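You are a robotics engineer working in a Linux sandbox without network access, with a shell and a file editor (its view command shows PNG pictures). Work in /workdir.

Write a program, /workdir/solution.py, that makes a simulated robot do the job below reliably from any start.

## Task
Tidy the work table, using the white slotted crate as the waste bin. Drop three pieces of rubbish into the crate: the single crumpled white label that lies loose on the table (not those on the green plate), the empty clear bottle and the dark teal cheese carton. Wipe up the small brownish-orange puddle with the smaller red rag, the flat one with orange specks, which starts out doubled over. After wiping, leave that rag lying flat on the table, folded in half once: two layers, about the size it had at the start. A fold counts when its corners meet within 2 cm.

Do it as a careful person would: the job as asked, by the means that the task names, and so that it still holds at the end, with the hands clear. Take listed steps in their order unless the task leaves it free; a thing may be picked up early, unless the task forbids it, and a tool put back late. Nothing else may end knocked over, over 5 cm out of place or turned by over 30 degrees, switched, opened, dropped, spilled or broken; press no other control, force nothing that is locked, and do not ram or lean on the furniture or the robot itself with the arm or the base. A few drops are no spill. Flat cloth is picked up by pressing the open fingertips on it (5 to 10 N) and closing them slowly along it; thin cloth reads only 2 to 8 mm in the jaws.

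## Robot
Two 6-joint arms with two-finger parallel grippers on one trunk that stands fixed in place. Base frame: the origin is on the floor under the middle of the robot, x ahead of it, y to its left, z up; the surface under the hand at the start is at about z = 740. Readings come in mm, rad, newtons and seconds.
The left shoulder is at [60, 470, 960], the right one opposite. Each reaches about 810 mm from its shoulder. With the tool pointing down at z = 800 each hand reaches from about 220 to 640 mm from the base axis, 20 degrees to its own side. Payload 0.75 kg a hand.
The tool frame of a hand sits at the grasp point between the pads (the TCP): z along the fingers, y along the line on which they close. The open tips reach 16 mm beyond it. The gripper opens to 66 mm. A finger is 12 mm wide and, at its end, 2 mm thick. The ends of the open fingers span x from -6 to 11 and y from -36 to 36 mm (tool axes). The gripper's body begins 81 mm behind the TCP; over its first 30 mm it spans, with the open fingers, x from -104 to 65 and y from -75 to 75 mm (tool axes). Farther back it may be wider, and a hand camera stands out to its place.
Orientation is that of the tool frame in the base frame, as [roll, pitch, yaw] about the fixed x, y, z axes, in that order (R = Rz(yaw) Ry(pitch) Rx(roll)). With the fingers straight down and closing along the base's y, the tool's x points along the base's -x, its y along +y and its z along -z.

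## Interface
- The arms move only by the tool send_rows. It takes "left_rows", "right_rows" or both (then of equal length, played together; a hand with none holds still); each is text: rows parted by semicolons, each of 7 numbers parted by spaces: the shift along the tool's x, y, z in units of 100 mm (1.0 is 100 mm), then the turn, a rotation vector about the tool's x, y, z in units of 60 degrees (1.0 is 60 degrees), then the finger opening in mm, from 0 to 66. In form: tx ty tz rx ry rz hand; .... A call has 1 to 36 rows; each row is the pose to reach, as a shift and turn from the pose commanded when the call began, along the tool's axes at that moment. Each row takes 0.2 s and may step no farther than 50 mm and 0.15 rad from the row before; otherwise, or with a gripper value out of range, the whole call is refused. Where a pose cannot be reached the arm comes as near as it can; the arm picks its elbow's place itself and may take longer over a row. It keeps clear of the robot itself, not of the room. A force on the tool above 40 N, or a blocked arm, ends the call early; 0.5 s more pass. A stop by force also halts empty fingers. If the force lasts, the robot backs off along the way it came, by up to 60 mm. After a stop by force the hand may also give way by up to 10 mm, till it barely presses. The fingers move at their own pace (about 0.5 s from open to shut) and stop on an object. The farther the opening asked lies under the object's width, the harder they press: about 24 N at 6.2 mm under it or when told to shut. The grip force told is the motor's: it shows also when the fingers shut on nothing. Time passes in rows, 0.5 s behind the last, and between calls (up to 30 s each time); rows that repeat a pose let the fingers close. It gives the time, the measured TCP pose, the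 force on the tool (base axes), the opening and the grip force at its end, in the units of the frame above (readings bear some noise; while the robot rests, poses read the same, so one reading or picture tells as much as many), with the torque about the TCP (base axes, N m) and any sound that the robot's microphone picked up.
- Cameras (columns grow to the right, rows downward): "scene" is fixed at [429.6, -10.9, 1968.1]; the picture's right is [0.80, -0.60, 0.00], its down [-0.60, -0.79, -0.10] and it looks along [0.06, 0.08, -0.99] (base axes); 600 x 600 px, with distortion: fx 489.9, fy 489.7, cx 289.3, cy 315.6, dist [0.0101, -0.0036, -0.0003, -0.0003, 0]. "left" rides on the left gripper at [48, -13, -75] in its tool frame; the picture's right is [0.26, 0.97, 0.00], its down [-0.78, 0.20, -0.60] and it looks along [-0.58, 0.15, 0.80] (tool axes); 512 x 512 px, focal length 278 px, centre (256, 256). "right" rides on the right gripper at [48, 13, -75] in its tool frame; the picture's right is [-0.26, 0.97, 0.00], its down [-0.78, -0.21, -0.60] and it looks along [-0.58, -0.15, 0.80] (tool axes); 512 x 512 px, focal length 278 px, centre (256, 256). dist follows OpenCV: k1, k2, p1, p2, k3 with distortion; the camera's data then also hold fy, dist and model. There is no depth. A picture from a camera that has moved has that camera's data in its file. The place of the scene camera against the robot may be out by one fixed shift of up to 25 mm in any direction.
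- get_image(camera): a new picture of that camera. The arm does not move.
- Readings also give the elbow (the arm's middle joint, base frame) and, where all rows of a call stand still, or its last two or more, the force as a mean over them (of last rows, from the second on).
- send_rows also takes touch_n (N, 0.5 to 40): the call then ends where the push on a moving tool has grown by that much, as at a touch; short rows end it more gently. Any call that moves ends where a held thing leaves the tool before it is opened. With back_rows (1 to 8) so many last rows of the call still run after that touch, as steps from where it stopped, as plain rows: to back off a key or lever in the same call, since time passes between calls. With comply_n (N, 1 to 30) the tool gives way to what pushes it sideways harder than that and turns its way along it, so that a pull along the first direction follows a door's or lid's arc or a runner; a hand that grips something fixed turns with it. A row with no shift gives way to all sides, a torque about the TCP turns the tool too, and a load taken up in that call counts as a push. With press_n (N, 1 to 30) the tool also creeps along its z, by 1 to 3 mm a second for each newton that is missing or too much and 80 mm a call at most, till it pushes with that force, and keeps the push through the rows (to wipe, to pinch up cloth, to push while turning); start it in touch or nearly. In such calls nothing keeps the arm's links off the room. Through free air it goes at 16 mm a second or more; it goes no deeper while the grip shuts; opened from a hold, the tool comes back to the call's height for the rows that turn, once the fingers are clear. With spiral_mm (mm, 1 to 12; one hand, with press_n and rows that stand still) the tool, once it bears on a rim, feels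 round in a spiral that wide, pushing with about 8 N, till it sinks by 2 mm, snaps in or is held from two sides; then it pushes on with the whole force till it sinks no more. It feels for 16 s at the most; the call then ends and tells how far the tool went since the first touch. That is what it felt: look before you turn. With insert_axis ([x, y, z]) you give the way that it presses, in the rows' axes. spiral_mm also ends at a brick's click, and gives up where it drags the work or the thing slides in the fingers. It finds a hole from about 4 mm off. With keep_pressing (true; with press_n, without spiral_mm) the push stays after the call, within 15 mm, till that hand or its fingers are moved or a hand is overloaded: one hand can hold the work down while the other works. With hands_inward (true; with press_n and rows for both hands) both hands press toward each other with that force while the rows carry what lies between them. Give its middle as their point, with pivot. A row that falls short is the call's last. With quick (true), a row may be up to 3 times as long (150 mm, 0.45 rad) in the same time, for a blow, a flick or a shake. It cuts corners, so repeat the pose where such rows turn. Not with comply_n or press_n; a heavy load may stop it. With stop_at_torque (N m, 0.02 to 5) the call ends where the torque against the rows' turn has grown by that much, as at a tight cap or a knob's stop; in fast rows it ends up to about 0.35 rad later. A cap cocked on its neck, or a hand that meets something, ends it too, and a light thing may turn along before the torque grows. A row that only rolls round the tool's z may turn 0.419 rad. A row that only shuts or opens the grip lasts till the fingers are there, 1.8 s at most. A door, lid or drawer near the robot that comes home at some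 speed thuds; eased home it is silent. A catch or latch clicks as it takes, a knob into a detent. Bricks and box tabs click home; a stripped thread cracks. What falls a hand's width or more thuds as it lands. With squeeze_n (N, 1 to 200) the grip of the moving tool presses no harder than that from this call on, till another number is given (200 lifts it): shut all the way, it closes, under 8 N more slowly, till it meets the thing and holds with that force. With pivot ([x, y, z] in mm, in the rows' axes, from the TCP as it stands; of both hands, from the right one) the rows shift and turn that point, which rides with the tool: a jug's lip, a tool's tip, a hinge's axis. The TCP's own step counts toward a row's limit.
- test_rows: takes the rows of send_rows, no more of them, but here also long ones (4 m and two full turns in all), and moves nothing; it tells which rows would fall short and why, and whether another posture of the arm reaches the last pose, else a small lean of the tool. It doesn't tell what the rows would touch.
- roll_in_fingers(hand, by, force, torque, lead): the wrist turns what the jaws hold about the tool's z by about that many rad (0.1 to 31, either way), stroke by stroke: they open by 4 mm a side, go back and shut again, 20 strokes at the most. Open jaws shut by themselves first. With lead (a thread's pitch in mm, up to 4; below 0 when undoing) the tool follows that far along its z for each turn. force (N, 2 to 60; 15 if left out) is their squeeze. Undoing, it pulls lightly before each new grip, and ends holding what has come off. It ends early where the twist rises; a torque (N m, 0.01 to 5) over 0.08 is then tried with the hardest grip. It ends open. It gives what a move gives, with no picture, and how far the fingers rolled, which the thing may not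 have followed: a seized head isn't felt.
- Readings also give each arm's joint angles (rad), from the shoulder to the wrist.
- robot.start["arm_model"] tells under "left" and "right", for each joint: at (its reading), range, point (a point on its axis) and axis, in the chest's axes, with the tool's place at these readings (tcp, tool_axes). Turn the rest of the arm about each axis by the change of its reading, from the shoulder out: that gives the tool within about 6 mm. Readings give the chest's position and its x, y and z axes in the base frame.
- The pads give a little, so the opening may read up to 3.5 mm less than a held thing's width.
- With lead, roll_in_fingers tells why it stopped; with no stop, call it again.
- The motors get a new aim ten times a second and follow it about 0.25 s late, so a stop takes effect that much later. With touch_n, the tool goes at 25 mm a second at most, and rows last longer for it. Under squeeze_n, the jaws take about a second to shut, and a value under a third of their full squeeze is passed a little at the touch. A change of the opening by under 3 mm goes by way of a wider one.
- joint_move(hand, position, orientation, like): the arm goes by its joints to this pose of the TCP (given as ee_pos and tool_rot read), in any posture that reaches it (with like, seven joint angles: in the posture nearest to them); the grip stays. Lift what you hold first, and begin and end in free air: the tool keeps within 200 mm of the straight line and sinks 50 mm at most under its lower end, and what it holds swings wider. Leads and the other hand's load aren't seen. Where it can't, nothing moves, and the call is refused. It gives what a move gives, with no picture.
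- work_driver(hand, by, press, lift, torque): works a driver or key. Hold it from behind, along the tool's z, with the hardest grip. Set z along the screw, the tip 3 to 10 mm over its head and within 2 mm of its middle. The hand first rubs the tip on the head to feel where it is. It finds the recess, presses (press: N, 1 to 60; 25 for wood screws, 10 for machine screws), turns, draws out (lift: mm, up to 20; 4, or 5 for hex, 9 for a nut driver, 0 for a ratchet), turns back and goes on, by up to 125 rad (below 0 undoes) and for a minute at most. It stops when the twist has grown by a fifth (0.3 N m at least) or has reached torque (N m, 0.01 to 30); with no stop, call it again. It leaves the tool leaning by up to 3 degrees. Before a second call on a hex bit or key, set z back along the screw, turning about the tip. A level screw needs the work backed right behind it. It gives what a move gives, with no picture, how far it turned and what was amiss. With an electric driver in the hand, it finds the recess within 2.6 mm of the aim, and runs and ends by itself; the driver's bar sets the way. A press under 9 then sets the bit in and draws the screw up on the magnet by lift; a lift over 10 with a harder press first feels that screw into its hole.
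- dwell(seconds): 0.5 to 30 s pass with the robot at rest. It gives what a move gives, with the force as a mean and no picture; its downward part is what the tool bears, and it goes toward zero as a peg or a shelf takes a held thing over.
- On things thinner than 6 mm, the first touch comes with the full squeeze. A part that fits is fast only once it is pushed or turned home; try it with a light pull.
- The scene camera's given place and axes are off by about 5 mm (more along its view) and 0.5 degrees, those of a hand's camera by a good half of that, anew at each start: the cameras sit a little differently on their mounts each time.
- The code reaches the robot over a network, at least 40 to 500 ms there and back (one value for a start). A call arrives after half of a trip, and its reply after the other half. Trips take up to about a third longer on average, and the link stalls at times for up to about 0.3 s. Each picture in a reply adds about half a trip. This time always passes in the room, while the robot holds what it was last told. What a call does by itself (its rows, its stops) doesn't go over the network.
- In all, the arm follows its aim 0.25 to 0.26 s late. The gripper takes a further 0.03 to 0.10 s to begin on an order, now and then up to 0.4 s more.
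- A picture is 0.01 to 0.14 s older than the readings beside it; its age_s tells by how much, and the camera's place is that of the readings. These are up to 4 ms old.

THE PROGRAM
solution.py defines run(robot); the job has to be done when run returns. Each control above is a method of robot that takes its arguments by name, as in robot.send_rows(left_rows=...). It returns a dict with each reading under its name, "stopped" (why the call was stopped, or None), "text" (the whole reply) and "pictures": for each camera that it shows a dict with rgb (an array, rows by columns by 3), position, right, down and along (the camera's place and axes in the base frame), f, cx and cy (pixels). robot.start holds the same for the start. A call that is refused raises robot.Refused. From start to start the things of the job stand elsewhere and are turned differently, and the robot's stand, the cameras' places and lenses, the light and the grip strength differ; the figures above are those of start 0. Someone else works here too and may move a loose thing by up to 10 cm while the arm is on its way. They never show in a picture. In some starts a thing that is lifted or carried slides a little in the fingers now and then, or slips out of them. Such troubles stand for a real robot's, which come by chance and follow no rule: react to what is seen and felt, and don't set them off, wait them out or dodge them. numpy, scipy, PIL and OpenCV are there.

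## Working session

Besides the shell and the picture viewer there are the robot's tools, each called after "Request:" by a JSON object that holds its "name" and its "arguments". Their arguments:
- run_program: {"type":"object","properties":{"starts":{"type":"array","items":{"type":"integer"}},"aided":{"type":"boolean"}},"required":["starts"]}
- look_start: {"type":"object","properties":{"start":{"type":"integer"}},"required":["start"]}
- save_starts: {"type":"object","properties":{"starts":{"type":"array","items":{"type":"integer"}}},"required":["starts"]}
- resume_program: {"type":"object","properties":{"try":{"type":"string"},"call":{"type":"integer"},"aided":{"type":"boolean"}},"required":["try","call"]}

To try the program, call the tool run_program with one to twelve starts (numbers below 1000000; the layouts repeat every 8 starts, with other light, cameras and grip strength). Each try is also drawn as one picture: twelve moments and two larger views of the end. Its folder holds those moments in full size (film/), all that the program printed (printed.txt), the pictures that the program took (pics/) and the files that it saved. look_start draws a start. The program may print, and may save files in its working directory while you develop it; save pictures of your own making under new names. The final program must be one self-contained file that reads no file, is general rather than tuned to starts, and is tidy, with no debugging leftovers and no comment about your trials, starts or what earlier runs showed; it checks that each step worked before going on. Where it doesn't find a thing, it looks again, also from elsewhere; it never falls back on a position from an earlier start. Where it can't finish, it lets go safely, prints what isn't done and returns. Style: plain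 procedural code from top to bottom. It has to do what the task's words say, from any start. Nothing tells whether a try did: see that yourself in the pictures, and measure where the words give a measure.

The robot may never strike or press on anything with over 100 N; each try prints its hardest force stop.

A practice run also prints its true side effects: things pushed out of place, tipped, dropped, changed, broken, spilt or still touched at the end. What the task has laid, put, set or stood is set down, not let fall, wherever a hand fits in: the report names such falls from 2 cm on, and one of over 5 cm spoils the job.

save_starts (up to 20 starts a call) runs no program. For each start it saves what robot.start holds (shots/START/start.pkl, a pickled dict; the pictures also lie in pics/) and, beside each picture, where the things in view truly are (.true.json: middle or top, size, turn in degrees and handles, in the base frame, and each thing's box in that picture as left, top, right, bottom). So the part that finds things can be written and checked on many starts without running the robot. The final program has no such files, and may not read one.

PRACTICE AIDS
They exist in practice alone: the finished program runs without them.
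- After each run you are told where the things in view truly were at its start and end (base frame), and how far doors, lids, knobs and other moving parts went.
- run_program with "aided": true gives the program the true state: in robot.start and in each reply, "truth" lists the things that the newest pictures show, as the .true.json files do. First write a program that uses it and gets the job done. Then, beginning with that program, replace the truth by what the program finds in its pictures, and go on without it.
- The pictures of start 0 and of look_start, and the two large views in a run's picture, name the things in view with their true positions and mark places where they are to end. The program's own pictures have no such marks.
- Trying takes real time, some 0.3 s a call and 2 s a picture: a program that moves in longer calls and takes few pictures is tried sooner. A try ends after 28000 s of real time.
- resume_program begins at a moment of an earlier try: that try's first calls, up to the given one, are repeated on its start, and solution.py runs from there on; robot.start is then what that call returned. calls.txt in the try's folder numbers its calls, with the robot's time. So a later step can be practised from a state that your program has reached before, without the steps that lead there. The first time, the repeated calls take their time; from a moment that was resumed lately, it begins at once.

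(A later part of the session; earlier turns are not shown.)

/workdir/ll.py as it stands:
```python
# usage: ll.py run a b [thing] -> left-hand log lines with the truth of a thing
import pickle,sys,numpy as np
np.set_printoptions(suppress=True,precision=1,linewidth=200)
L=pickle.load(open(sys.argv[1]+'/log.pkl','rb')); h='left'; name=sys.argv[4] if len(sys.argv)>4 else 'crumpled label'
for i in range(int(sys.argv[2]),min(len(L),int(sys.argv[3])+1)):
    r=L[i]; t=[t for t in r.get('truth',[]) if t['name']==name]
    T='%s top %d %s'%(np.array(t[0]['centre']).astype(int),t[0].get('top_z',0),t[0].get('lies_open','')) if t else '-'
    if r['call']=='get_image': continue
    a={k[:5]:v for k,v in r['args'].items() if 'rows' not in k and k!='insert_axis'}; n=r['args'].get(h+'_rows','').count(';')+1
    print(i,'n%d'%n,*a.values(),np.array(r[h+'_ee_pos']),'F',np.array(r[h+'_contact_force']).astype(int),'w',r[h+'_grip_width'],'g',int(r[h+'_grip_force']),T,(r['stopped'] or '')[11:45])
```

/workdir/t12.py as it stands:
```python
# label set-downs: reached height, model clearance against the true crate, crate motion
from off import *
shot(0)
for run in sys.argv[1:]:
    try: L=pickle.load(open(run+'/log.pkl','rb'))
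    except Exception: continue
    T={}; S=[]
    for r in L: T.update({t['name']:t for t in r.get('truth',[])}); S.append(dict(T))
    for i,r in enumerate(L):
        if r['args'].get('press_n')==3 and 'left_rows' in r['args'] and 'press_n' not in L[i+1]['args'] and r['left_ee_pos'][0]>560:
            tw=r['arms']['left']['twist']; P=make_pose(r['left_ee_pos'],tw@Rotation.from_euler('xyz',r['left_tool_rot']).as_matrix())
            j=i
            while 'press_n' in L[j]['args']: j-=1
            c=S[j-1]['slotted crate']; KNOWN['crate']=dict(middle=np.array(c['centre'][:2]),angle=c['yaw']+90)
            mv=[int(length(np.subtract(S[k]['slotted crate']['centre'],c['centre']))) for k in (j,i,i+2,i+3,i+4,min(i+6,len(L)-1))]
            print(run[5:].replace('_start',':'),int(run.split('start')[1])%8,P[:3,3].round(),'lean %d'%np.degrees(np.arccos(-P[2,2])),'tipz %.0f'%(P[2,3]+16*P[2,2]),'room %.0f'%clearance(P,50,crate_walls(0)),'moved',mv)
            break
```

Request:
{"name": "run_program", "arguments": {"starts": [88,96,91,99,65,66,62,63,76,77], "aided": true}}

```text
start 88: the program ran to its end; ended at 99 s after 57 calls; force stops 0; side effects: none; picture: runs/036_start88/film.png
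truly, at the start (base frame, mm): crumpled label middle [360.0, 200.0, 742.0], its own corners [[342.0, 220.0, 740.0], [338.0, 183.0, 742.0], [378.0, 180.0, 742.0], [382.0, 216.0, 740.0]], 100% lying open; slotted crate middle [785.0, 331.0, 812.0], turned -6.0 degrees; empty bottle middle [432.0, 248.0, 817.0], turned -44.0 degrees; cheese carton middle [320.0, 100.0, 757.0], turned -90.0 degrees; small rag middle [380.0, -20.0, 742.0], its own corners [[278.0, -24.0, 740.0], [300.0, -20.0, 743.0], [465.0, -64.0, 744.0], [446.0, -92.0, 740.0]], 69% lying open; white work table top [587.0, -84.0, 740.0], turned -90.0 degrees; bottle cap middle [432.0, 248.0, 888.0], turned -44.0 degrees; glue cap middle [461.0, -271.0, 753.0], turned -57.0 degrees; paper label middle [526.0, -175.0, 750.0], its own corners [[505.0, -192.0, 756.0], [510.0, -153.0, 756.0], [548.0, -157.0, 746.0], [543.0, -197.0, 745.0]], 100% lying open; paper label middle [542.0, -142.0, 751.0], its own corners [[557.0, -165.0, 745.0], [565.0, -126.0, 748.0], [528.0, -120.0, 762.0], [518.0, -157.0, 753.0]], 100% lying open; paper label middle [540.0, -152.0, 751.0], its own corners [[516.0, -141.0, 761.0], [552.0, -126.0, 752.0], [566.0, -163.0, 746.0], [528.0, -177.0, 749.0]], 100% lying open
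truly, at the end (base frame, mm): crumpled label middle [768.0, 380.0, 750.0], its own corners [[773.0, 364.0, 757.0], [785.0, 382.0, 753.0], [775.0, 391.0, 747.0], [746.0, 375.0, 750.0]], 52% lying open; slotted crate middle [785.0, 331.0, 812.0], turned -6.0 degrees; empty bottle middle [432.0, 248.0, 817.0], turned -44.0 degrees; cheese carton middle [320.0, 100.0, 757.0], turned -90.0 degrees; small rag middle [380.0, -20.0, 742.0], its own corners [[278.0, -24.0, 740.0], [300.0, -20.0, 743.0], [465.0, -64.0, 744.0], [446.0, -92.0, 740.0]], 69% lying open; white work table top [587.0, -84.0, 740.0], turned -90.0 degrees; large rag middle [320.0, -520.0, 751.0], its own corners [[279.0, -423.0, 740.0], [336.0, -616.0, 740.0], [389.0, -596.0, 740.0], [337.0, -421.0, 740.0]], 43% lying open; bottle cap middle [432.0, 248.0, 888.0], turned -44.0 degrees; paper strip middle [551.0, -431.0, 740.0], its own corners [[562.0, -424.0, 741.0], [522.0, -434.0, 740.0], [524.0, -441.0, 740.0], [578.0, -431.0, 741.0]], 100% lying open; glue cap middle [461.0, -271.0, 753.0], turned -57.0 degrees; bottle cap middle [769.0, -1.0, 888.0], turned 25.0 degrees; bottle cap middle [822.0, 15.0, 888.0], turned -102.0 degrees
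TRUE [ 21.  -8.  13. -31.] = [23. 34.] top 751 open 0.69 calls 58 cpu 11

start 96: the program ran to its end; ended at 102 s after 58 calls; force stops 0; side effects: none; picture: runs/036_start96/film.png
truly, at the start (base frame, mm): crumpled label middle [360.0, 200.0, 742.0], its own corners [[342.0, 220.0, 740.0], [338.0, 183.0, 742.0], [378.0, 180.0, 742.0], [382.0, 216.0, 740.0]], 100% lying open; slotted crate middle [785.0, 331.0, 812.0], turned -6.0 degrees; empty bottle middle [432.0, 248.0, 817.0], turned -44.0 degrees; cheese carton middle [320.0, 100.0, 757.0], turned -90.0 degrees; small rag middle [380.0, -20.0, 742.0], its own corners [[278.0, -24.0, 740.0], [300.0, -20.0, 743.0], [465.0, -64.0, 744.0], [446.0, -92.0, 740.0]], 69% lying open; white work table top [587.0, -84.0, 740.0], turned -90.0 degrees; bottle cap middle [432.0, 248.0, 888.0], turned -44.0 degrees; paper label middle [526.0, -175.0, 750.0], its own corners [[505.0, -192.0, 756.0], [510.0, -153.0, 756.0], [548.0, -157.0, 746.0], [543.0, -197.0, 745.0]], 100% lying open; paper label middle [542.0, -142.0, 751.0], its own corners [[557.0, -165.0, 745.0], [565.0, -126.0, 748.0], [528.0, -120.0, 762.0], [518.0, -157.0, 753.0]], 100% lying open; paper label middle [540.0, -152.0, 751.0], its own corners [[516.0, -141.0, 761.0], [552.0, -126.0, 752.0], [566.0, -163.0, 746.0], [528.0, -177.0, 749.0]], 100% lying open; glue cap middle [461.0, -271.0, 753.0], turned -57.0 degrees; paper label middle [537.0, -206.0, 748.0], its own corners [[516.0, -188.0, 753.0], [520.0, -228.0, 753.0], [559.0, -224.0, 746.0], [554.0, -184.0, 743.0]], 100% lying open; paper label middle [581.0, -115.0, 750.0], its own corners [[608.0, -107.0, 750.0], [573.0, -89.0, 759.0], [554.0, -123.0, 751.0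], [589.0, -141.0, 743.0]], 100% lying open; paper label middle [565.0, -163.0, 745.0], its own corners [[575.0, -189.0, 744.0], [591.0, -152.0, 744.0], [554.0, -137.0, 749.0], [539.0, -174.0, 748.0]], 100% lying open; bottle cap middle [690.0, -64.0, 888.0], turned -94.0 degrees; paper label middle [554.0, -193.0, 745.0], its own corners [[566.0, -219.0, 744.0], [529.0, -205.0, 750.0], [543.0, -168.0, 746.0], [580.0, -182.0, 743.0]], 100% lying open
truly, at the end (base frame, mm): crumpled label middle [770.0, 404.0, 749.0], its own corners [[760.0, 388.0, 752.0], [782.0, 391.0, 746.0], [788.0, 413.0, 750.0], [757.0, 417.0, 761.0]], 59% lying open; slotted crate middle [785.0, 331.0, 812.0], turned -6.0 degrees; empty bottle middle [432.0, 248.0, 817.0], turned -44.0 degrees; cheese carton middle [320.0, 100.0, 757.0], turned -90.0 degrees; small rag middle [380.0, -20.0, 742.0], its own corners [[278.0, -24.0, 740.0], [300.0, -20.0, 743.0], [465.0, -64.0, 744.0], [446.0, -92.0, 740.0]], 69% lying open; white work table top [587.0, -84.0, 740.0], turned -90.0 degrees; large rag middle [320.0, -520.0, 751.0], its own corners [[279.0, -423.0, 740.0], [336.0, -616.0, 740.0], [389.0, -596.0, 740.0], [337.0, -421.0, 740.0]], 43% lying open; bottle cap middle [432.0, 248.0, 888.0], turned -44.0 degrees; glue cap middle [461.0, -271.0, 753.0], turned -57.0 degrees; bottle cap middle [769.0, -1.0, 888.0], turned 25.0 degrees; bottle cap middle [822.0, 15.0, 888.0], turned -102.0 degrees
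TRUE [ 21.  -8.  13. -31.] = [23. 34.] top 751 open 0.69 calls 59 cpu 11

start 91: the program ran to its end; ended at 134 s after 61 calls; force stops 0; side effects: none; picture: runs/036_start91/film.png
truly, at the start (base frame, mm): crumpled label middle [360.0, 200.0, 742.0], its own corners [[342.0, 220.0, 740.0], [338.0, 183.0, 742.0], [378.0, 180.0, 742.0], [382.0, 216.0, 740.0]], 100% lying open; slotted crate middle [751.0, 328.0, 812.0], turned -99.0 degrees; empty bottle middle [443.0, 228.0, 817.0], turned -32.0 degrees; cheese carton middle [320.0, 100.0, 757.0], turned -90.0 degrees; small rag middle [380.0, -20.0, 742.0], its own corners [[278.0, -24.0, 740.0], [300.0, -20.0, 743.0], [465.0, -64.0, 744.0], [446.0, -92.0, 740.0]], 69% lying open; white work table top [587.0, -84.0, 740.0], turned -90.0 degrees; bottle cap middle [443.0, 228.0, 888.0], turned -32.0 degrees; paper label middle [542.0, -142.0, 751.0], its own corners [[557.0, -165.0, 745.0], [565.0, -126.0, 748.0], [528.0, -120.0, 762.0], [518.0, -157.0, 753.0]], 100% lying open; paper label middle [526.0, -175.0, 750.0], its own corners [[505.0, -192.0, 756.0], [510.0, -153.0, 756.0], [548.0, -157.0, 746.0], [543.0, -197.0, 745.0]], 100% lying open; paper label middle [540.0, -152.0, 751.0], its own corners [[516.0, -141.0, 761.0], [552.0, -126.0, 752.0], [566.0, -163.0, 746.0], [528.0, -177.0, 749.0]], 100% lying open; glue cap middle [461.0, -271.0, 753.0], turned -57.0 degrees; paper label middle [537.0, -206.0, 748.0], its own corners [[516.0, -188.0, 753.0], [520.0, -228.0, 753.0], [559.0, -224.0, 746.0], [554.0, -184.0, 743.0]], 100% lying open; paper label middle [581.0, -115.0, 750.0], its own corners [[608.0, -107.0, 750.0], [573.0, -89.0, 759.0], [554.0, -123.0, 751.0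], [589.0, -141.0, 743.0]], 100% lying open; bottle cap middle [690.0, -64.0, 888.0], turned -94.0 degrees; paper label middle [554.0, -193.0, 745.0], its own corners [[566.0, -219.0, 744.0], [529.0, -205.0, 750.0], [543.0, -168.0, 746.0], [580.0, -182.0, 743.0]], 100% lying open; paper label middle [585.0, -125.0, 749.0], its own corners [[605.0, -106.0, 751.0], [604.0, -145.0, 744.0], [564.0, -144.0, 746.0], [566.0, -105.0, 754.0]], 100% lying open
truly, at the end (base frame, mm): crumpled label middle [740.0, 342.0, 750.0], its own corners [[760.0, 330.0, 749.0], [756.0, 356.0, 746.0], [728.0, 353.0, 752.0], [725.0, 329.0, 759.0]], 64% lying open; slotted crate middle [751.0, 328.0, 812.0], turned -99.0 degrees; empty bottle middle [443.0, 228.0, 817.0], turned -32.0 degrees; cheese carton middle [320.0, 100.0, 757.0], turned -90.0 degrees; small rag middle [380.0, -20.0, 742.0], its own corners [[278.0, -24.0, 740.0], [300.0, -20.0, 743.0], [465.0, -64.0, 744.0], [446.0, -92.0, 740.0]], 69% lying open; white work table top [587.0, -84.0, 740.0], turned -90.0 degrees; bottle cap middle [443.0, 228.0, 888.0], turned -32.0 degrees; large rag middle [320.0, -520.0, 751.0], its own corners [[279.0, -423.0, 740.0], [336.0, -616.0, 740.0], [389.0, -596.0, 740.0], [337.0, -421.0, 740.0]], 43% lying open; paper strip middle [551.0, -431.0, 740.0], its own corners [[562.0, -424.0, 741.0], [522.0, -434.0, 740.0], [524.0, -441.0, 740.0], [578.0, -431.0, 741.0]], 100% lying open; glue cap middle [461.0, -271.0, 753.0], turned -57.0 degrees; bottle cap middle [769.0, -1.0, 888.0], turned 25.0 degrees; bottle cap middle [822.0, 15.0, 888.0], turned -102.0 degrees
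TRUE [ 21.  -8.  13. -31.] = [23. 34.] top 751 open 0.69 calls 62 cpu 11

start 99: the program ran to its end; ended at 124 s after 56 calls; force stops 0; side effects: none; picture: runs/036_start99/film.png
truly, at the start (base frame, mm): crumpled label middle [360.0, 200.0, 742.0], its own corners [[342.0, 220.0, 740.0], [338.0, 183.0, 742.0], [378.0, 180.0, 742.0], [382.0, 216.0, 740.0]], 100% lying open; slotted crate middle [751.0, 328.0, 812.0], turned -99.0 degrees; empty bottle middle [443.0, 228.0, 817.0], turned -32.0 degrees; cheese carton middle [320.0, 100.0, 757.0], turned -90.0 degrees; small rag middle [380.0, -20.0, 742.0], its own corners [[278.0, -24.0, 740.0], [300.0, -20.0, 743.0], [465.0, -64.0, 744.0], [446.0, -92.0, 740.0]], 69% lying open; white work table top [587.0, -84.0, 740.0], turned -90.0 degrees; bottle cap middle [443.0, 228.0, 888.0], turned -32.0 degrees; glue cap middle [461.0, -271.0, 753.0], turned -57.0 degrees; paper label middle [526.0, -175.0, 750.0], its own corners [[505.0, -192.0, 756.0], [510.0, -153.0, 756.0], [548.0, -157.0, 746.0], [543.0, -197.0, 745.0]], 100% lying open; paper label middle [542.0, -142.0, 751.0], its own corners [[557.0, -165.0, 745.0], [565.0, -126.0, 748.0], [528.0, -120.0, 762.0], [518.0, -157.0, 753.0]], 100% lying open; paper label middle [540.0, -152.0, 751.0], its own corners [[516.0, -141.0, 761.0], [552.0, -126.0, 752.0], [566.0, -163.0, 746.0], [528.0, -177.0, 749.0]], 100% lying open; paper label middle [537.0, -206.0, 748.0], its own corners [[516.0, -188.0, 753.0], [520.0, -228.0, 753.0], [559.0, -224.0, 746.0], [554.0, -184.0, 743.0]], 100% lying open; paper label middle [545.0, -219.0, 748.0], its own corners [[521.0, -204.0, 751.0], [531.0, -243.0, 753.0], [569.0, -233.0, 746.0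], [559.0, -194.0, 745.0]], 100% lying open; paper label middle [554.0, -193.0, 745.0], its own corners [[566.0, -219.0, 744.0], [529.0, -205.0, 750.0], [543.0, -168.0, 746.0], [580.0, -182.0, 743.0]], 100% lying open; paper label middle [565.0, -163.0, 745.0], its own corners [[575.0, -189.0, 744.0], [591.0, -152.0, 744.0], [554.0, -137.0, 749.0], [539.0, -174.0, 748.0]], 100% lying open; paper label middle [581.0, -115.0, 750.0], its own corners [[608.0, -107.0, 750.0], [573.0, -89.0, 759.0], [554.0, -123.0, 751.0], [589.0, -141.0, 743.0]], 100% lying open
truly, at the end (base frame, mm): crumpled label middle [743.0, 367.0, 749.0], its own corners [[751.0, 344.0, 746.0], [766.0, 367.0, 745.0], [736.0, 385.0, 752.0], [720.0, 367.0, 752.0]], 75% lying open; slotted crate middle [751.0, 328.0, 812.0], turned -99.0 degrees; empty bottle middle [443.0, 228.0, 817.0], turned -32.0 degrees; cheese carton middle [320.0, 100.0, 757.0], turned -90.0 degrees; small rag middle [380.0, -20.0, 742.0], its own corners [[278.0, -24.0, 740.0], [300.0, -20.0, 743.0], [465.0, -64.0, 744.0], [446.0, -92.0, 740.0]], 69% lying open; white work table top [587.0, -84.0, 740.0], turned -90.0 degrees; bottle cap middle [443.0, 228.0, 888.0], turned -32.0 degrees; large rag middle [320.0, -520.0, 751.0], its own corners [[279.0, -423.0, 740.0], [336.0, -616.0, 740.0], [389.0, -596.0, 740.0], [337.0, -421.0, 740.0]], 43% lying open; paper strip middle [551.0, -431.0, 740.0], its own corners [[562.0, -424.0, 741.0], [522.0, -434.0, 740.0], [524.0, -441.0, 740.0], [578.0, -431.0, 741.0]], 100% lying open; glue cap middle [461.0, -271.0, 753.0], turned -57.0 degrees; bottle cap middle [769.0, -1.0, 888.0], turned 25.0 degrees; bottle cap middle [822.0, 15.0, 888.0], turned -102.0 degrees; drink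 bottle middle [769.0, -1.0, 817.0], turned 25.0 degrees
TRUE [ 21.  -8.  13. -31.] = [23. 34.] top 751 open 0.69 calls 57 cpu 11

start 65: the program ran to its end; ended at 104 s after 54 calls; force stops 0; side effects: none; picture: runs/036_start65/film.png
truly, at the start (base frame, mm): crumpled label middle [360.0, 250.0, 742.0], its own corners [[342.0, 270.0, 740.0], [338.0, 233.0, 742.0], [378.0, 230.0, 742.0], [382.0, 266.0, 740.0]], 100% lying open; slotted crate middle [785.0, 295.0, 812.0], turned -91.0 degrees; empty bottle middle [426.0, 203.0, 817.0], turned -29.0 degrees; cheese carton middle [320.0, 150.0, 757.0], turned -90.0 degrees; small rag middle [380.0, 30.0, 742.0], its own corners [[278.0, 26.0, 740.0], [300.0, 30.0, 743.0], [465.0, -14.0, 744.0], [446.0, -42.0, 740.0]], 69% lying open; white work table top [587.0, -34.0, 740.0], turned -90.0 degrees; bottle cap middle [426.0, 203.0, 888.0], turned -29.0 degrees; glue cap middle [461.0, -221.0, 753.0], turned -57.0 degrees; paper label middle [526.0, -125.0, 750.0], its own corners [[505.0, -142.0, 756.0], [510.0, -103.0, 756.0], [548.0, -107.0, 746.0], [543.0, -147.0, 745.0]], 100% lying open; paper label middle [540.0, -102.0, 751.0], its own corners [[516.0, -91.0, 761.0], [552.0, -76.0, 752.0], [566.0, -113.0, 746.0], [528.0, -127.0, 749.0]], 100% lying open; paper label middle [542.0, -92.0, 751.0], its own corners [[557.0, -115.0, 745.0], [565.0, -76.0, 748.0], [528.0, -70.0, 762.0], [518.0, -107.0, 753.0]], 100% lying open; paper label middle [537.0, -156.0, 748.0], its own corners [[516.0, -138.0, 753.0], [520.0, -178.0, 753.0], [559.0, -174.0, 746.0], [554.0, -134.0, 743.0]], 100% lying open; paper label middle [545.0, -169.0, 748.0], its own corners [[521.0, -154.0, 751.0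], [531.0, -193.0, 753.0], [569.0, -183.0, 746.0], [559.0, -144.0, 745.0]], 100% lying open; paper label middle [554.0, -143.0, 745.0], its own corners [[566.0, -169.0, 744.0], [529.0, -155.0, 750.0], [543.0, -118.0, 746.0], [580.0, -132.0, 743.0]], 100% lying open; paper label middle [565.0, -113.0, 745.0], its own corners [[575.0, -139.0, 744.0], [591.0, -102.0, 744.0], [554.0, -87.0, 749.0], [539.0, -124.0, 748.0]], 100% lying open; paper label middle [567.0, -119.0, 746.0], its own corners [[545.0, -137.0, 746.0], [585.0, -141.0, 744.0], [589.0, -101.0, 745.0], [549.0, -98.0, 749.0]], 100% lying open
truly, at the end (base frame, mm): crumpled label middle [739.0, 291.0, 751.0], its own corners [[757.0, 292.0, 759.0], [738.0, 309.0, 747.0], [722.0, 290.0, 763.0], [747.0, 274.0, 745.0]], 51% lying open; slotted crate middle [785.0, 295.0, 812.0], turned -91.0 degrees; empty bottle middle [426.0, 203.0, 817.0], turned -29.0 degrees; cheese carton middle [320.0, 150.0, 757.0], turned -90.0 degrees; small rag middle [380.0, 30.0, 742.0], its own corners [[278.0, 26.0, 740.0], [300.0, 30.0, 743.0], [465.0, -14.0, 744.0], [446.0, -42.0, 740.0]], 69% lying open; white work table top [587.0, -34.0, 740.0], turned -90.0 degrees; large rag middle [320.0, -470.0, 751.0], its own corners [[279.0, -373.0, 740.0], [336.0, -566.0, 740.0], [389.0, -546.0, 740.0], [337.0, -371.0, 740.0]], 43% lying open; bottle cap middle [426.0, 203.0, 888.0], turned -29.0 degrees; bottle cap middle [769.0, 49.0, 888.0], turned 25.0 degrees; bottle cap middle [822.0, 65.0, 888.0], turned -102.0 degrees; bottle cap middle [690.0, -14.0, 888.0], turned -94.0 degrees; paper strip middle [551.0, -381.0, 740.0], its own corners [[562.0, -374.0, 741.0], [522.0, -384.0, 740.0], [524.0, -391.0, 740.0], [578.0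, -381.0, 741.0]], 100% lying open; drink bottle middle [769.0, 49.0, 817.0], turned 25.0 degrees; bottle cap middle [779.0, -5.0, 888.0], turned 80.0 degrees; drink bottle middle [822.0, 65.0, 817.0], turned -102.0 degrees; bottle cap middle [883.0, 54.0, 888.0], turned 9.0 degrees
TRUE [ 21.  -8.  13. -31.] = [23. 34.] top 751 open 0.69 calls 55 cpu 10

start 66: the program ran to its end; ended at 126 s after 65 calls; force stops 2, the hardest at 58 N; side effects: none; picture: runs/036_start66/film.png
truly, at the start (base frame, mm): crumpled label middle [360.0, 250.0, 742.0], its own corners [[342.0, 270.0, 740.0], [338.0, 234.0, 742.0], [378.0, 230.0, 742.0], [382.0, 266.0, 740.0]], 100% lying open; slotted crate middle [751.0, 270.0, 812.0], turned 91.0 degrees; empty bottle middle [428.0, 197.0, 817.0], turned -171.0 degrees; cheese carton middle [320.0, 150.0, 757.0], turned -90.0 degrees; small rag middle [380.0, 30.0, 742.0], its own corners [[278.0, 26.0, 740.0], [300.0, 30.0, 743.0], [465.0, -14.0, 744.0], [446.0, -42.0, 740.0]], 69% lying open; white work table top [588.0, -33.0, 740.0], turned -90.0 degrees; bottle cap middle [428.0, 197.0, 888.0], turned -171.0 degrees; glue cap middle [461.0, -221.0, 753.0], turned -56.0 degrees; paper label middle [526.0, -125.0, 750.0], its own corners [[505.0, -142.0, 756.0], [510.0, -102.0, 756.0], [548.0, -107.0, 746.0], [543.0, -147.0, 745.0]], 100% lying open; paper label middle [542.0, -91.0, 751.0], its own corners [[557.0, -115.0, 745.0], [565.0, -76.0, 748.0], [528.0, -69.0, 762.0], [518.0, -107.0, 753.0]], 100% lying open; paper label middle [540.0, -101.0, 751.0], its own corners [[516.0, -91.0, 761.0], [552.0, -76.0, 752.0], [566.0, -112.0, 746.0], [528.0, -127.0, 749.0]], 100% lying open; paper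 label middle [537.0, -156.0, 748.0], its own corners [[516.0, -138.0, 753.0], [520.0, -178.0, 753.0], [559.0, -173.0, 746.0], [554.0, -134.0, 743.0]], 100% lying open; paper label middle [545.0, -168.0, 748.0], its own corners [[521.0, -154.0, 751.0], [531.0, -192.0, 753.0], [569.0, -183.0, 746.0], [559.0, -144.0, 745.0]], 100% lying open; paper label middle [554.0, -143.0, 745.0], its own corners [[566.0, -169.0, 744.0], [529.0, -155.0, 750.0], [543.0, -117.0, 746.0], [580.0, -132.0, 743.0]], 100% lying open; paper label middle [565.0, -113.0, 745.0], its own corners [[575.0, -139.0, 744.0], [591.0, -102.0, 744.0], [554.0, -87.0, 749.0], [539.0, -124.0, 748.0]], 100% lying open; paper label middle [567.0, -119.0, 746.0], its own corners [[545.0, -137.0, 746.0], [585.0, -141.0, 744.0], [589.0, -101.0, 745.0], [549.0, -98.0, 749.0]], 100% lying open
truly, at the end (base frame, mm): crumpled label middle [728.0, 241.0, 750.0], its own corners [[750.0, 232.0, 754.0], [727.0, 255.0, 750.0], [717.0, 249.0, 763.0], [716.0, 223.0, 746.0]], 67% lying open; slotted crate middle [751.0, 270.0, 812.0], turned 91.0 degrees; empty bottle middle [315.0, 336.0, 764.0], turned 113.0 degrees; cheese carton middle [320.0, 150.0, 757.0], turned -90.0 degrees; small rag middle [380.0, 30.0, 742.0], its own corners [[278.0, 26.0, 740.0], [300.0, 30.0, 743.0], [465.0, -14.0, 744.0], [446.0, -42.0, 740.0]], 69% lying open; white work table top [588.0, -33.0, 740.0], turned -90.0 degrees; large rag middle [320.0, -470.0, 751.0], its own corners [[279.0, -373.0, 740.0], [336.0, -566.0, 740.0], [389.0, -545.0, 740.0], [337.0, -370.0, 740.0]], 43% lying open; bottle cap middle [769.0, 50.0, 888.0], turned 25.0 degrees; bottle cap middle [690.0, -14.0, 888.0], turned -94.0 degrees; bottle cap middle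 [822.0, 65.0, 888.0], turned -102.0 degrees; drink bottle middle [769.0, 50.0, 817.0], turned 25.0 degrees; bottle cap middle [779.0, -5.0, 888.0], turned 80.0 degrees; paper strip middle [551.0, -381.0, 740.0], its own corners [[562.0, -374.0, 741.0], [522.0, -384.0, 740.0], [524.0, -390.0, 740.0], [578.0, -381.0, 741.0]], 100% lying open; labelled bottle middle [690.0, -14.0, 817.0], turned -94.0 degrees; drink bottle middle [822.0, 65.0, 817.0], turned -102.0 degrees; bottle cap middle [883.0, 54.0, 888.0], turned 9.0 degrees
TRUE [ 21.  -8.  13. -31.] = [23. 34.] top 751 open 0.69 calls 66 cpu 12

start 62: the program ran to its end; ended at 112 s after 56 calls; force stops 0; side effects: none; picture: runs/036_start62/film.png
truly, at the start (base frame, mm): crumpled label middle [360.0, 250.0, 742.0], its own corners [[342.0, 270.0, 740.0], [338.0, 234.0, 742.0], [378.0, 230.0, 742.0], [382.0, 266.0, 740.0]], 100% lying open; slotted crate middle [762.0, 375.0, 812.0], turned 119.0 degrees; empty bottle middle [436.0, 212.0, 817.0], turned 24.0 degrees; cheese carton middle [320.0, 150.0, 757.0], turned -90.0 degrees; small rag middle [380.0, 30.0, 742.0], its own corners [[278.0, 26.0, 740.0], [300.0, 30.0, 743.0], [465.0, -14.0, 744.0], [446.0, -42.0, 740.0]], 69% lying open; white work table top [588.0, -33.0, 740.0], turned -90.0 degrees; bottle cap middle [436.0, 212.0, 888.0], turned 24.0 degrees; glue cap middle [461.0, -221.0, 753.0], turned -56.0 degrees; paper label middle [526.0, -125.0, 750.0], its own corners [[505.0, -142.0, 756.0], [510.0, -102.0, 756.0], [548.0, -107.0, 746.0], [543.0, -147.0, 745.0]], 100% lying open; paper label middle [542.0, -91.0, 751.0], its own corners [[557.0, -115.0, 745.0], [565.0, -76.0, 748.0], [528.0, -69.0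, 762.0], [518.0, -107.0, 753.0]], 100% lying open; paper label middle [540.0, -101.0, 751.0], its own corners [[516.0, -91.0, 761.0], [552.0, -76.0, 752.0], [566.0, -112.0, 746.0], [528.0, -127.0, 749.0]], 100% lying open; paper label middle [537.0, -156.0, 748.0], its own corners [[516.0, -138.0, 753.0], [520.0, -178.0, 753.0], [559.0, -173.0, 746.0], [554.0, -134.0, 743.0]], 100% lying open; paper label middle [545.0, -168.0, 748.0], its own corners [[521.0, -154.0, 751.0], [531.0, -192.0, 753.0], [569.0, -183.0, 746.0], [559.0, -144.0, 745.0]], 100% lying open; paper label middle [554.0, -143.0, 745.0], its own corners [[566.0, -169.0, 744.0], [529.0, -155.0, 750.0], [543.0, -117.0, 746.0], [580.0, -132.0, 743.0]], 100% lying open; paper label middle [565.0, -113.0, 745.0], its own corners [[575.0, -139.0, 744.0], [591.0, -102.0, 744.0], [554.0, -87.0, 749.0], [539.0, -124.0, 748.0]], 100% lying open; paper label middle [567.0, -119.0, 746.0], its own corners [[545.0, -137.0, 746.0], [585.0, -141.0, 744.0], [589.0, -101.0, 745.0], [549.0, -98.0, 749.0]], 100% lying open
truly, at the end (base frame, mm): crumpled label middle [729.0, 306.0, 753.0], its own corners [[743.0, 309.0, 767.0], [727.0, 319.0, 745.0], [718.0, 301.0, 767.0], [735.0, 290.0, 747.0]], 37% lying open; slotted crate middle [762.0, 375.0, 812.0], turned 119.0 degrees; empty bottle middle [436.0, 212.0, 817.0], turned 24.0 degrees; cheese carton middle [320.0, 150.0, 757.0], turned -90.0 degrees; small rag middle [380.0, 30.0, 742.0], its own corners [[278.0, 26.0, 740.0], [300.0, 30.0, 743.0], [465.0, -14.0, 744.0], [446.0, -42.0, 740.0]], 69% lying open; white work table top [588.0, -33.0, 740.0], turned -90.0 degrees; large rag middle [320.0, -470.0, 751.0], its own corners [[279.0, -373.0, 740.0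], [336.0, -566.0, 740.0], [389.0, -545.0, 740.0], [337.0, -370.0, 740.0]], 43% lying open; bottle cap middle [436.0, 212.0, 888.0], turned 24.0 degrees; paper strip middle [551.0, -381.0, 740.0], its own corners [[562.0, -374.0, 741.0], [522.0, -384.0, 740.0], [524.0, -390.0, 740.0], [578.0, -381.0, 741.0]], 100% lying open; bottle cap middle [769.0, 50.0, 888.0], turned 25.0 degrees; bottle cap middle [822.0, 65.0, 888.0], turned -102.0 degrees; bottle cap middle [690.0, -14.0, 888.0], turned -94.0 degrees; drink bottle middle [769.0, 50.0, 817.0], turned 25.0 degrees; glue cap middle [461.0, -221.0, 753.0], turned -56.0 degrees; drink bottle middle [822.0, 65.0, 817.0], turned -102.0 degrees
TRUE [ 21.  -8.  13. -31.] = [23. 34.] top 751 open 0.69 calls 57 cpu 11

start 63: the program ran to its end; ended at 123 s after 59 calls; force stops 0; side effects: none; picture: runs/036_start63/film.png
truly, at the start (base frame, mm): crumpled label middle [360.0, 200.0, 742.0], its own corners [[342.0, 220.0, 740.0], [338.0, 184.0, 742.0], [378.0, 180.0, 742.0], [382.0, 216.0, 740.0]], 100% lying open; slotted crate middle [760.0, 337.0, 812.0], turned -150.0 degrees; empty bottle middle [445.0, 132.0, 817.0], turned 116.0 degrees; cheese carton middle [320.0, 100.0, 757.0], turned -90.0 degrees; small rag middle [380.0, -20.0, 742.0], its own corners [[278.0, -24.0, 740.0], [300.0, -20.0, 743.0], [465.0, -64.0, 744.0], [446.0, -92.0, 740.0]], 69% lying open; white work table top [588.0, -83.0, 740.0], turned -90.0 degrees; bottle cap middle [445.0, 132.0, 888.0], turned 116.0 degrees; glue cap middle [461.0, -271.0, 753.0], turned -56.0 degrees; paper label middle [526.0, -175.0, 750.0], its own corners [[505.0, -192.0, 756.0], [510.0, -152.0, 756.0], [548.0, -157.0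, 746.0], [543.0, -197.0, 745.0]], 100% lying open; paper label middle [542.0, -141.0, 751.0], its own corners [[557.0, -165.0, 745.0], [565.0, -126.0, 748.0], [528.0, -119.0, 762.0], [518.0, -157.0, 753.0]], 100% lying open; paper label middle [540.0, -151.0, 751.0], its own corners [[516.0, -141.0, 761.0], [552.0, -126.0, 752.0], [566.0, -162.0, 746.0], [528.0, -177.0, 749.0]], 100% lying open
truly, at the end (base frame, mm): crumpled label middle [763.0, 356.0, 751.0], its own corners [[772.0, 358.0, 770.0], [763.0, 373.0, 746.0], [745.0, 354.0, 761.0], [770.0, 338.0, 745.0]], 51% lying open; slotted crate middle [760.0, 337.0, 812.0], turned -150.0 degrees; empty bottle middle [445.0, 132.0, 817.0], turned 116.0 degrees; cheese carton middle [320.0, 100.0, 757.0], turned -90.0 degrees; small rag middle [380.0, -20.0, 742.0], its own corners [[278.0, -24.0, 740.0], [300.0, -20.0, 743.0], [465.0, -64.0, 744.0], [446.0, -92.0, 740.0]], 69% lying open; white work table top [588.0, -83.0, 740.0], turned -90.0 degrees; large rag middle [320.0, -520.0, 751.0], its own corners [[279.0, -423.0, 740.0], [336.0, -616.0, 740.0], [389.0, -595.0, 740.0], [337.0, -420.0, 740.0]], 43% lying open; bottle cap middle [445.0, 132.0, 888.0], turned 116.0 degrees; paper strip middle [551.0, -431.0, 740.0], its own corners [[562.0, -424.0, 741.0], [522.0, -434.0, 740.0], [524.0, -440.0, 740.0], [578.0, -431.0, 741.0]], 100% lying open; glue cap middle [461.0, -271.0, 753.0], turned -56.0 degrees; bottle cap middle [769.0, 0.0, 888.0], turned 25.0 degrees; bottle cap middle [822.0, 15.0, 888.0], turned -102.0 degrees
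TRUE [ 21.  -8.  13. -31.] = [23. 34.] top 751 open 0.69 calls 60 cpu 11

start 76: the program ran to its end; ended at 165 s after 84 calls; force stops 0; side effects: none; picture: runs/036_start76/film.png
truly, at the start (base frame, mm): crumpled label middle [360.0, 350.0, 742.0], its own corners [[342.0, 370.0, 740.0], [338.0, 334.0, 742.0], [378.0, 330.0, 742.0], [382.0, 366.0, 740.0]], 100% lying open; slotted crate middle [716.0, 372.0, 812.0], turned -90.0 degrees; empty bottle middle [411.0, 251.0, 817.0], turned 167.0 degrees; cheese carton middle [320.0, 250.0, 757.0], turned -90.0 degrees; small rag middle [380.0, 130.0, 742.0], its own corners [[278.0, 126.0, 740.0], [300.0, 130.0, 743.0], [465.0, 86.0, 744.0], [446.0, 58.0, 740.0]], 69% lying open; white work table top [588.0, 67.0, 740.0], turned -90.0 degrees; large rag middle [320.0, -370.0, 751.0], its own corners [[279.0, -273.0, 740.0], [336.0, -466.0, 740.0], [389.0, -445.0, 740.0], [337.0, -270.0, 740.0]], 43% lying open; bottle cap middle [411.0, 251.0, 888.0], turned 167.0 degrees; paper strip middle [551.0, -281.0, 740.0], its own corners [[562.0, -274.0, 741.0], [522.0, -284.0, 740.0], [524.0, -290.0, 740.0], [578.0, -281.0, 741.0]], 100% lying open; label sheet middle [701.0, -394.0, 741.0], its own corners [[560.0, -267.0, 740.0], [530.0, -475.0, 740.0], [840.0, -520.0, 746.0], [870.0, -313.0, 751.0]], 100% lying open; paper strip middle [706.0, -343.0, 741.0], its own corners [[593.0, -338.0, 741.0], [593.0, -341.0, 741.0], [815.0, -360.0, 744.0], [767.0, -340.0, 741.0]], 100% lying open
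truly, at the end (base frame, mm): crumpled label middle [712.0, 363.0, 749.0], its own corners [[733.0, 356.0, 754.0], [718.0, 387.0, 749.0], [692.0, 365.0, 759.0], [717.0, 344.0, 745.0]], 76% lying open; slotted crate middle [716.0, 372.0, 812.0], turned -90.0 degrees; empty bottle middle [411.0, 251.0, 817.0], turned 167.0 degrees; cheese carton middle [320.0, 250.0, 757.0], turned -90.0 degrees; small rag middle [380.0, 130.0, 742.0], its own corners [[278.0, 126.0, 740.0], [300.0, 130.0, 743.0], [465.0, 86.0, 744.0], [446.0, 58.0, 740.0]], 69% lying open; white work table top [588.0, 67.0, 740.0], turned -90.0 degrees; bottle cap middle [411.0, 251.0, 888.0], turned 167.0 degrees; large rag middle [320.0, -370.0, 751.0], its own corners [[279.0, -273.0, 740.0], [336.0, -466.0, 740.0], [389.0, -445.0, 740.0], [337.0, -270.0, 740.0]], 43% lying open; bottle cap middle [769.0, 150.0, 888.0], turned 25.0 degrees; bottle cap middle [690.0, 86.0, 888.0], turned -94.0 degrees; bottle cap middle [822.0, 165.0, 888.0], turned -102.0 degrees; drink bottle middle [769.0, 150.0, 817.0], turned 25.0 degrees; bottle cap middle [779.0, 95.0, 888.0], turned 80.0 degrees; labelled bottle middle [690.0, 86.0, 817.0], turned -94.0 degrees; drink bottle middle [822.0, 165.0, 817.0], turned -102.0 degrees; bottle cap middle [883.0, 154.0, 888.0], turned 9.0 degrees
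TRUE [ 21.  -8.  13. -31.] = [23. 34.] top 751 open 0.69 calls 85 cpu 12

start 77: the program ran to its end; ended at 111 s after 60 calls; force stops 0; side effects: none; picture: runs/036_start77/film.png
truly, at the start (base frame, mm): crumpled label middle [360.0, 200.0, 742.0], its own corners [[342.0, 220.0, 740.0], [338.0, 184.0, 742.0], [378.0, 180.0, 742.0], [382.0, 216.0, 740.0]], 100% lying open; slotted crate middle [708.0, 359.0, 812.0], turned -60.0 degrees; empty bottle middle [521.0, 8.0, 817.0], turned 78.0 degrees; cheese carton middle [320.0, 100.0, 757.0], turned -90.0 degrees; small rag middle [380.0, -20.0, 742.0], its own corners [[278.0, -24.0, 740.0], [300.0, -20.0, 743.0], [465.0, -64.0, 744.0], [446.0, -92.0, 740.0]], 69% lying open; white work table top [588.0, -83.0, 740.0], turned -90.0 degrees; bottle cap middle [521.0, 8.0, 888.0], turned 78.0 degrees; paper label middle [526.0, -175.0, 750.0], its own corners [[505.0, -192.0, 756.0], [510.0, -152.0, 756.0], [548.0, -157.0, 746.0], [543.0, -197.0, 745.0]], 100% lying open; paper label middle [542.0, -141.0, 751.0], its own corners [[557.0, -165.0, 745.0], [565.0, -126.0, 748.0], [528.0, -119.0, 762.0], [518.0, -157.0, 753.0]], 100% lying open; paper label middle [540.0, -151.0, 751.0], its own corners [[516.0, -141.0, 761.0], [552.0, -126.0, 752.0], [566.0, -162.0, 746.0], [528.0, -177.0, 749.0]], 100% lying open; glue cap middle [461.0, -271.0, 753.0], turned -56.0 degrees; paper label middle [537.0, -206.0, 748.0], its own corners [[516.0, -188.0, 753.0], [520.0, -228.0, 753.0], [559.0, -223.0, 746.0], [554.0, -184.0, 743.0]], 100% lying open; paper label middle [581.0, -115.0, 750.0], its own corners [[608.0, -107.0, 750.0], [573.0, -89.0, 759.0], [554.0, -123.0, 751.0], [589.0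, -141.0, 743.0]], 100% lying open; paper label middle [565.0, -163.0, 745.0], its own corners [[575.0, -189.0, 744.0], [591.0, -152.0, 744.0], [554.0, -137.0, 749.0], [539.0, -174.0, 748.0]], 100% lying open; paper label middle [554.0, -193.0, 745.0], its own corners [[566.0, -219.0, 744.0], [529.0, -205.0, 750.0], [543.0, -167.0, 746.0], [580.0, -182.0, 743.0]], 100% lying open; bottle cap middle [690.0, -64.0, 888.0], turned -94.0 degrees
truly, at the end (base frame, mm): crumpled label middle [730.0, 376.0, 750.0], its own corners [[743.0, 356.0, 755.0], [751.0, 385.0, 745.0], [717.0, 396.0, 756.0], [709.0, 366.0, 752.0]], 81% lying open; slotted crate middle [708.0, 359.0, 812.0], turned -60.0 degrees; empty bottle middle [521.0, 8.0, 817.0], turned 78.0 degrees; cheese carton middle [320.0, 100.0, 757.0], turned -90.0 degrees; small rag middle [380.0, -20.0, 742.0], its own corners [[278.0, -24.0, 740.0], [300.0, -20.0, 743.0], [465.0, -64.0, 744.0], [446.0, -92.0, 740.0]], 69% lying open; white work table top [588.0, -83.0, 740.0], turned -90.0 degrees; large rag middle [320.0, -520.0, 751.0], its own corners [[279.0, -423.0, 740.0], [336.0, -616.0, 740.0], [389.0, -595.0, 740.0], [337.0, -420.0, 740.0]], 43% lying open; paper strip middle [551.0, -431.0, 740.0], its own corners [[562.0, -424.0, 741.0], [522.0, -434.0, 740.0], [524.0, -440.0, 740.0], [578.0, -431.0, 741.0]], 100% lying open; bottle cap middle [521.0, 8.0, 888.0], turned 78.0 degrees; glue cap middle [461.0, -271.0, 753.0], turned -56.0 degrees; bottle cap middle [769.0, 0.0, 888.0], turned 25.0 degrees; bottle cap middle [822.0, 15.0, 888.0], turned -102.0 degrees
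TRUE [ 21.  -8.  13. -31.] = [23. 34.] top 751 open 0.69 calls 61 cpu 12
```

```bash
cd /workdir; for r in runs/036*; do echo "${r#runs/} $(grep -h 'LAB' $r/note.txt | sed 's/LAB //; s/roll 0 //' | tr '\n' ' ' | cut -c1-330)"; done | sed 's/_start/:/'; python t12.py runs/036*; cut -c1-170 runs/036_start66/note.txt
```

```text
036:62 dir 34 lean 32 open 25 z761: |w25.7 [0 0] r33 t5 f1.00 |w12.5 [ 0 -2] r22 t24 f0.58 |w2.0 [ 1 -3] r32 t23 f0.42 g6 end [729.0, 306.0, 753.0] off [27] {} 
036:63 dir 35 lean 16 open 25 z760: |w25.9 [0 0] r35 t4 f1.00 |w10.9 [0 0] r32 t17 f0.68 |w1.7 [ 1 -2] r27 t22 f0.53 g11 end [763.0, 356.0, 751.0] off [29] {} 
036:65 dir 37 lean 28 open 25 z757: |w25.8 [0 0] r36 t6 f1.00 |w12.2 [ 0 -1] r23 t19 f0.70 |w1.7 [ 0 -2] r35 t19 f0.51 g8 end [739.0, 291.0, 751.0] off [26] {} 
036:66 dir 58 lean 20 open 25 z754: |w25.7 [0 0] r57 t5 f1.00 |w12.5 [ 5 -2] r48 t13 f0.74 |w1.6 [ 6 -4] r47 t16 f0.58 g26 end [728.0, 241.0, 750.0] off [11] {} 
036:76 dir 25 lean 4 open 25 z758: |w25.7 [0 0] r25 t5 f1.00 |w11.0 [6 0] r26 t5 f1.00 |w0.0 [9 0] r27 t7 f1.00 g26 dir 28 lean 8 open 25 z758: |w25.4 [0 0] r26 t6 f1.00 |w11.9 [0 0] r35 t13 f0.86 |w1.2 [0 0] r50 t11 f0.69 g33 end [712.0, 363.0, 749.0] off [17] {} 
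036:77 dir 88 lean 0 open 25 z757: |w25.7 [0 0] r88 t5 f1.00 |w12.4 [-3  0] r88 t7 f0.99 |w1.4 [-3  0] r86 t8 f0.73 g27 end [730.0, 376.0, 750.0] off [22] {} 
036:88 dir 143 lean 16 open 26 z757: |w26.0 [0 0] r143 t5 f1.00 |w13.0 [3 0] r132 t8 f0.83 |w1.8 [4 0] r115 t8 f0.56 g13 end [768.0, 380.0, 750.0] off [23] {} 
036:91 dir 83 lean 24 open 25 z756: |w25.8 [0 0] r81 t4 f1.00 |w15.5 [ 2 -1] r78 t8 f0.77 |w1.5 [ 3 -2] r86 t8 f0.68 g33 end [740.0, 342.0, 750.0] off [14] {} 
036:96 dir 141 lean 15 open 26 z757: |w26.1 [0 0] r140 t5 f1.00 |w12.6 [2 0] r143 t16 f0.93 |w1.2 [3 0] r140 t8 f0.64 g33 end [770.0, 404.0, 749.0] off [16] {} 
036:99 dir 93 lean 20 open 26 z757: |w26.0 [0 0] r93 t4 f1.00 |w12.3 [ 2 -1] r94 t8 f0.71 |w1.6 [ 1 -2] r91 t8 f0.69 g12 end [743.0, 367.0, 749.0] off [11] {} 
036:62 6 [722. 332. 761.] lean 36 tipz 748 room 13 moved [0, 0, 0, 0, 0, 0]
036:63 7 [757. 385. 764.] lean 42 tipz 753 room 16 moved [0, 0, 0, 0, 0, 0]
036:65 1 [737. 316. 764.] lean 42 tipz 752 room 20 moved [0, 0, 0, 0, 0, 0]
036:66 2 [714. 253. 757.] lean 42 tipz 745 room 21 moved [0, 0, 0, 0, 0, 0]
036:76 4 [701. 346. 764.] lean 36 tipz 751 room 36 moved [0, 1, 0, 0, 0, 0]
036:77 5 [729. 352. 765.] lean 36 tipz 752 room 21 moved [0, 0, 0, 0, 0, 0]
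036:88 0 [764. 402. 766.] lean 39 tipz 754 room -4 moved [0, 0, 0, 0, 0, 0]
036:91 3 [731. 355. 769.] lean 36 tipz 756 room 41 moved [0, 0, 0, 0, 0, 0]
036:96 0 [759. 389. 766.] lean 36 tipz 753 room -1 moved [0, 0, 0, 0, 0, 0]
036:99 3 [733. 356. 770.] lean 36 tipz 757 room 41 moved [0, 0, 0, 0, 0, 0]
7 t14 seek(left find_carton) -> {middle=[329.5 177.7] long=125.3 short=56.5 angle=85.6 z=775.0} [320 150 757]
11 t18 level(left [{'camera': 'left', ) -> True 
11 t18 calibrate(left) -> None [-8.4  0.3 -0. ] [-2.5 -1.2  3.8]
15 t29 locate_crate() -> None {middle=[741. 256.] angle=0.0}[751 270 812]
19 t34 seek(left find_carton) -> {middle=[335.  146.1] long=124.5 short=55.7 angle=87.4 z=775.0} [320 150 757]
25 t45 seek(left find_bottle) -> {middle=[435.7 195.3] long=30.2 short=29.5 angle=63.4 z=897.0} [428 197 817]
31 t55 seek(left find_label) -> {middle=[368.9 244.5] long=48.9 short=40.8 angle=172.9 z=743.0} [360 250 742]
31 t55 best_grip(left label) -> P[365. 248. 755.] z[ 27. -21. -94.] 26 
  ! 34 stopped in row 2 (left hand): the force on the tool passed its limit at 58 N (the readings
  ! 35 stopped in row 5 (left hand): the force on the tool passed its limit at 42 N (the readings
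36 t66 label_shift() -> [-2.5 -1.5] 
LAB dir 58 lean 20 roll 0 open 25 z754: |w25.7 [0 0] r57 t5 f1.00 |w12.5 [ 5 -2] r48 t13 f0.74 |w1.6 [ 6 -4] r47 t16 f0.58 g26
52 t94 pose_in_crate(left) -> P[714. 250. 766.] z[ 63. -21. -74.] 
55 t103 crate_has_moved() -> False 
63 t124 put_in_crate(left label) -> True [728 241 750]
65 t126 crate_has_gained() -> True 
LAB end [728.0, 241.0, 750.0] off [11] {}
```

```bash
cd /workdir && python ll.py runs/036_start66 31 44 "empty bottle"; ls runs/036_start66/film runs/036_start66/pics | head -50
```

```text
32 n24 [395.7 225.7 898.1] F [ 6 -5 10] w 66.0 g 0 [416 190 819] top 0  
33 n1 [393.8 222.5 897.9] F [ 6 -5 12] w 66.0 g 0 [414 188 819] top 0  
34 n2 [375.7 232.3 894.6] F [ 1 -1  1] w 66.0 g 0 [406 192 819] top 0  row 2 (left hand): the force on th
35 n6 [379.2 219.1 893.1] F [ 5 -7  0] w 66.0 g 0 [408 186 819] top 0  row 5 (left hand): the force on th
37 n1 [375.6 225.5 912.5] F [ 0 -1 -8] w 26.0 g 0 [360 210 797] top 0  
38 n4 [357.2 264.5 826.8] F [ 0 -2  6] w 26.0 g 0 [315 336 764] top 0  
39 n4 [360.4 253.9 782.4] F [-6  7  5] w 26.0 g 0 [315 336 764] top 0  
40 n2 [357.2 257.6 812.5] F [ 7 -7 -7] w 26.0 g 0 [315 336 764] top 0  
41 n4 [363.7 245.3 779. ] F [-6  6  5] w 26.0 g 0 [315 336 764] top 0  
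42 n8 5 [364.5 244.6 760.5] F [-4  5  6] w 26.0 g 0 [315 336 764] top 0  
43 n8 5 [364.5 244.4 753.8] F [-4  5  2] w 25.5 g 0 [315 336 764] top 0  
44 n8 5 [365.3 244.1 753.9] F [-4  3  8] w 25.7 g 0 [315 336 764] top 0  
runs/036_start66/film:
00_0s.png
01_8s.png
02_23s.png
03_29s.png
04_39s.png
05_49s.png
06_68s.png
07_81s.png
08_94s.png
09_103s.png
10_117s.png
11_126s.png

runs/036_start66/pics:
000_left.json
000_left.png
000_right.json
000_right.png
000_scene.json
000_scene.png
004_scene.json
004_scene.png
006_left.json
006_left.png
009_left.json
009_left.png
011_left.json
011_left.png
013_left.json
013_left.png
016_scene.json
016_scene.png
019_left.json
019_left.png
021_left.json
021_left.png
024_left.json
024_left.png
026_scene.json
026_scene.png
028_left.json
028_left.png
031_left.json
031_left.png
033_scene.json
033_scene.png
035_left.json
035_left.png
038_left.json
```

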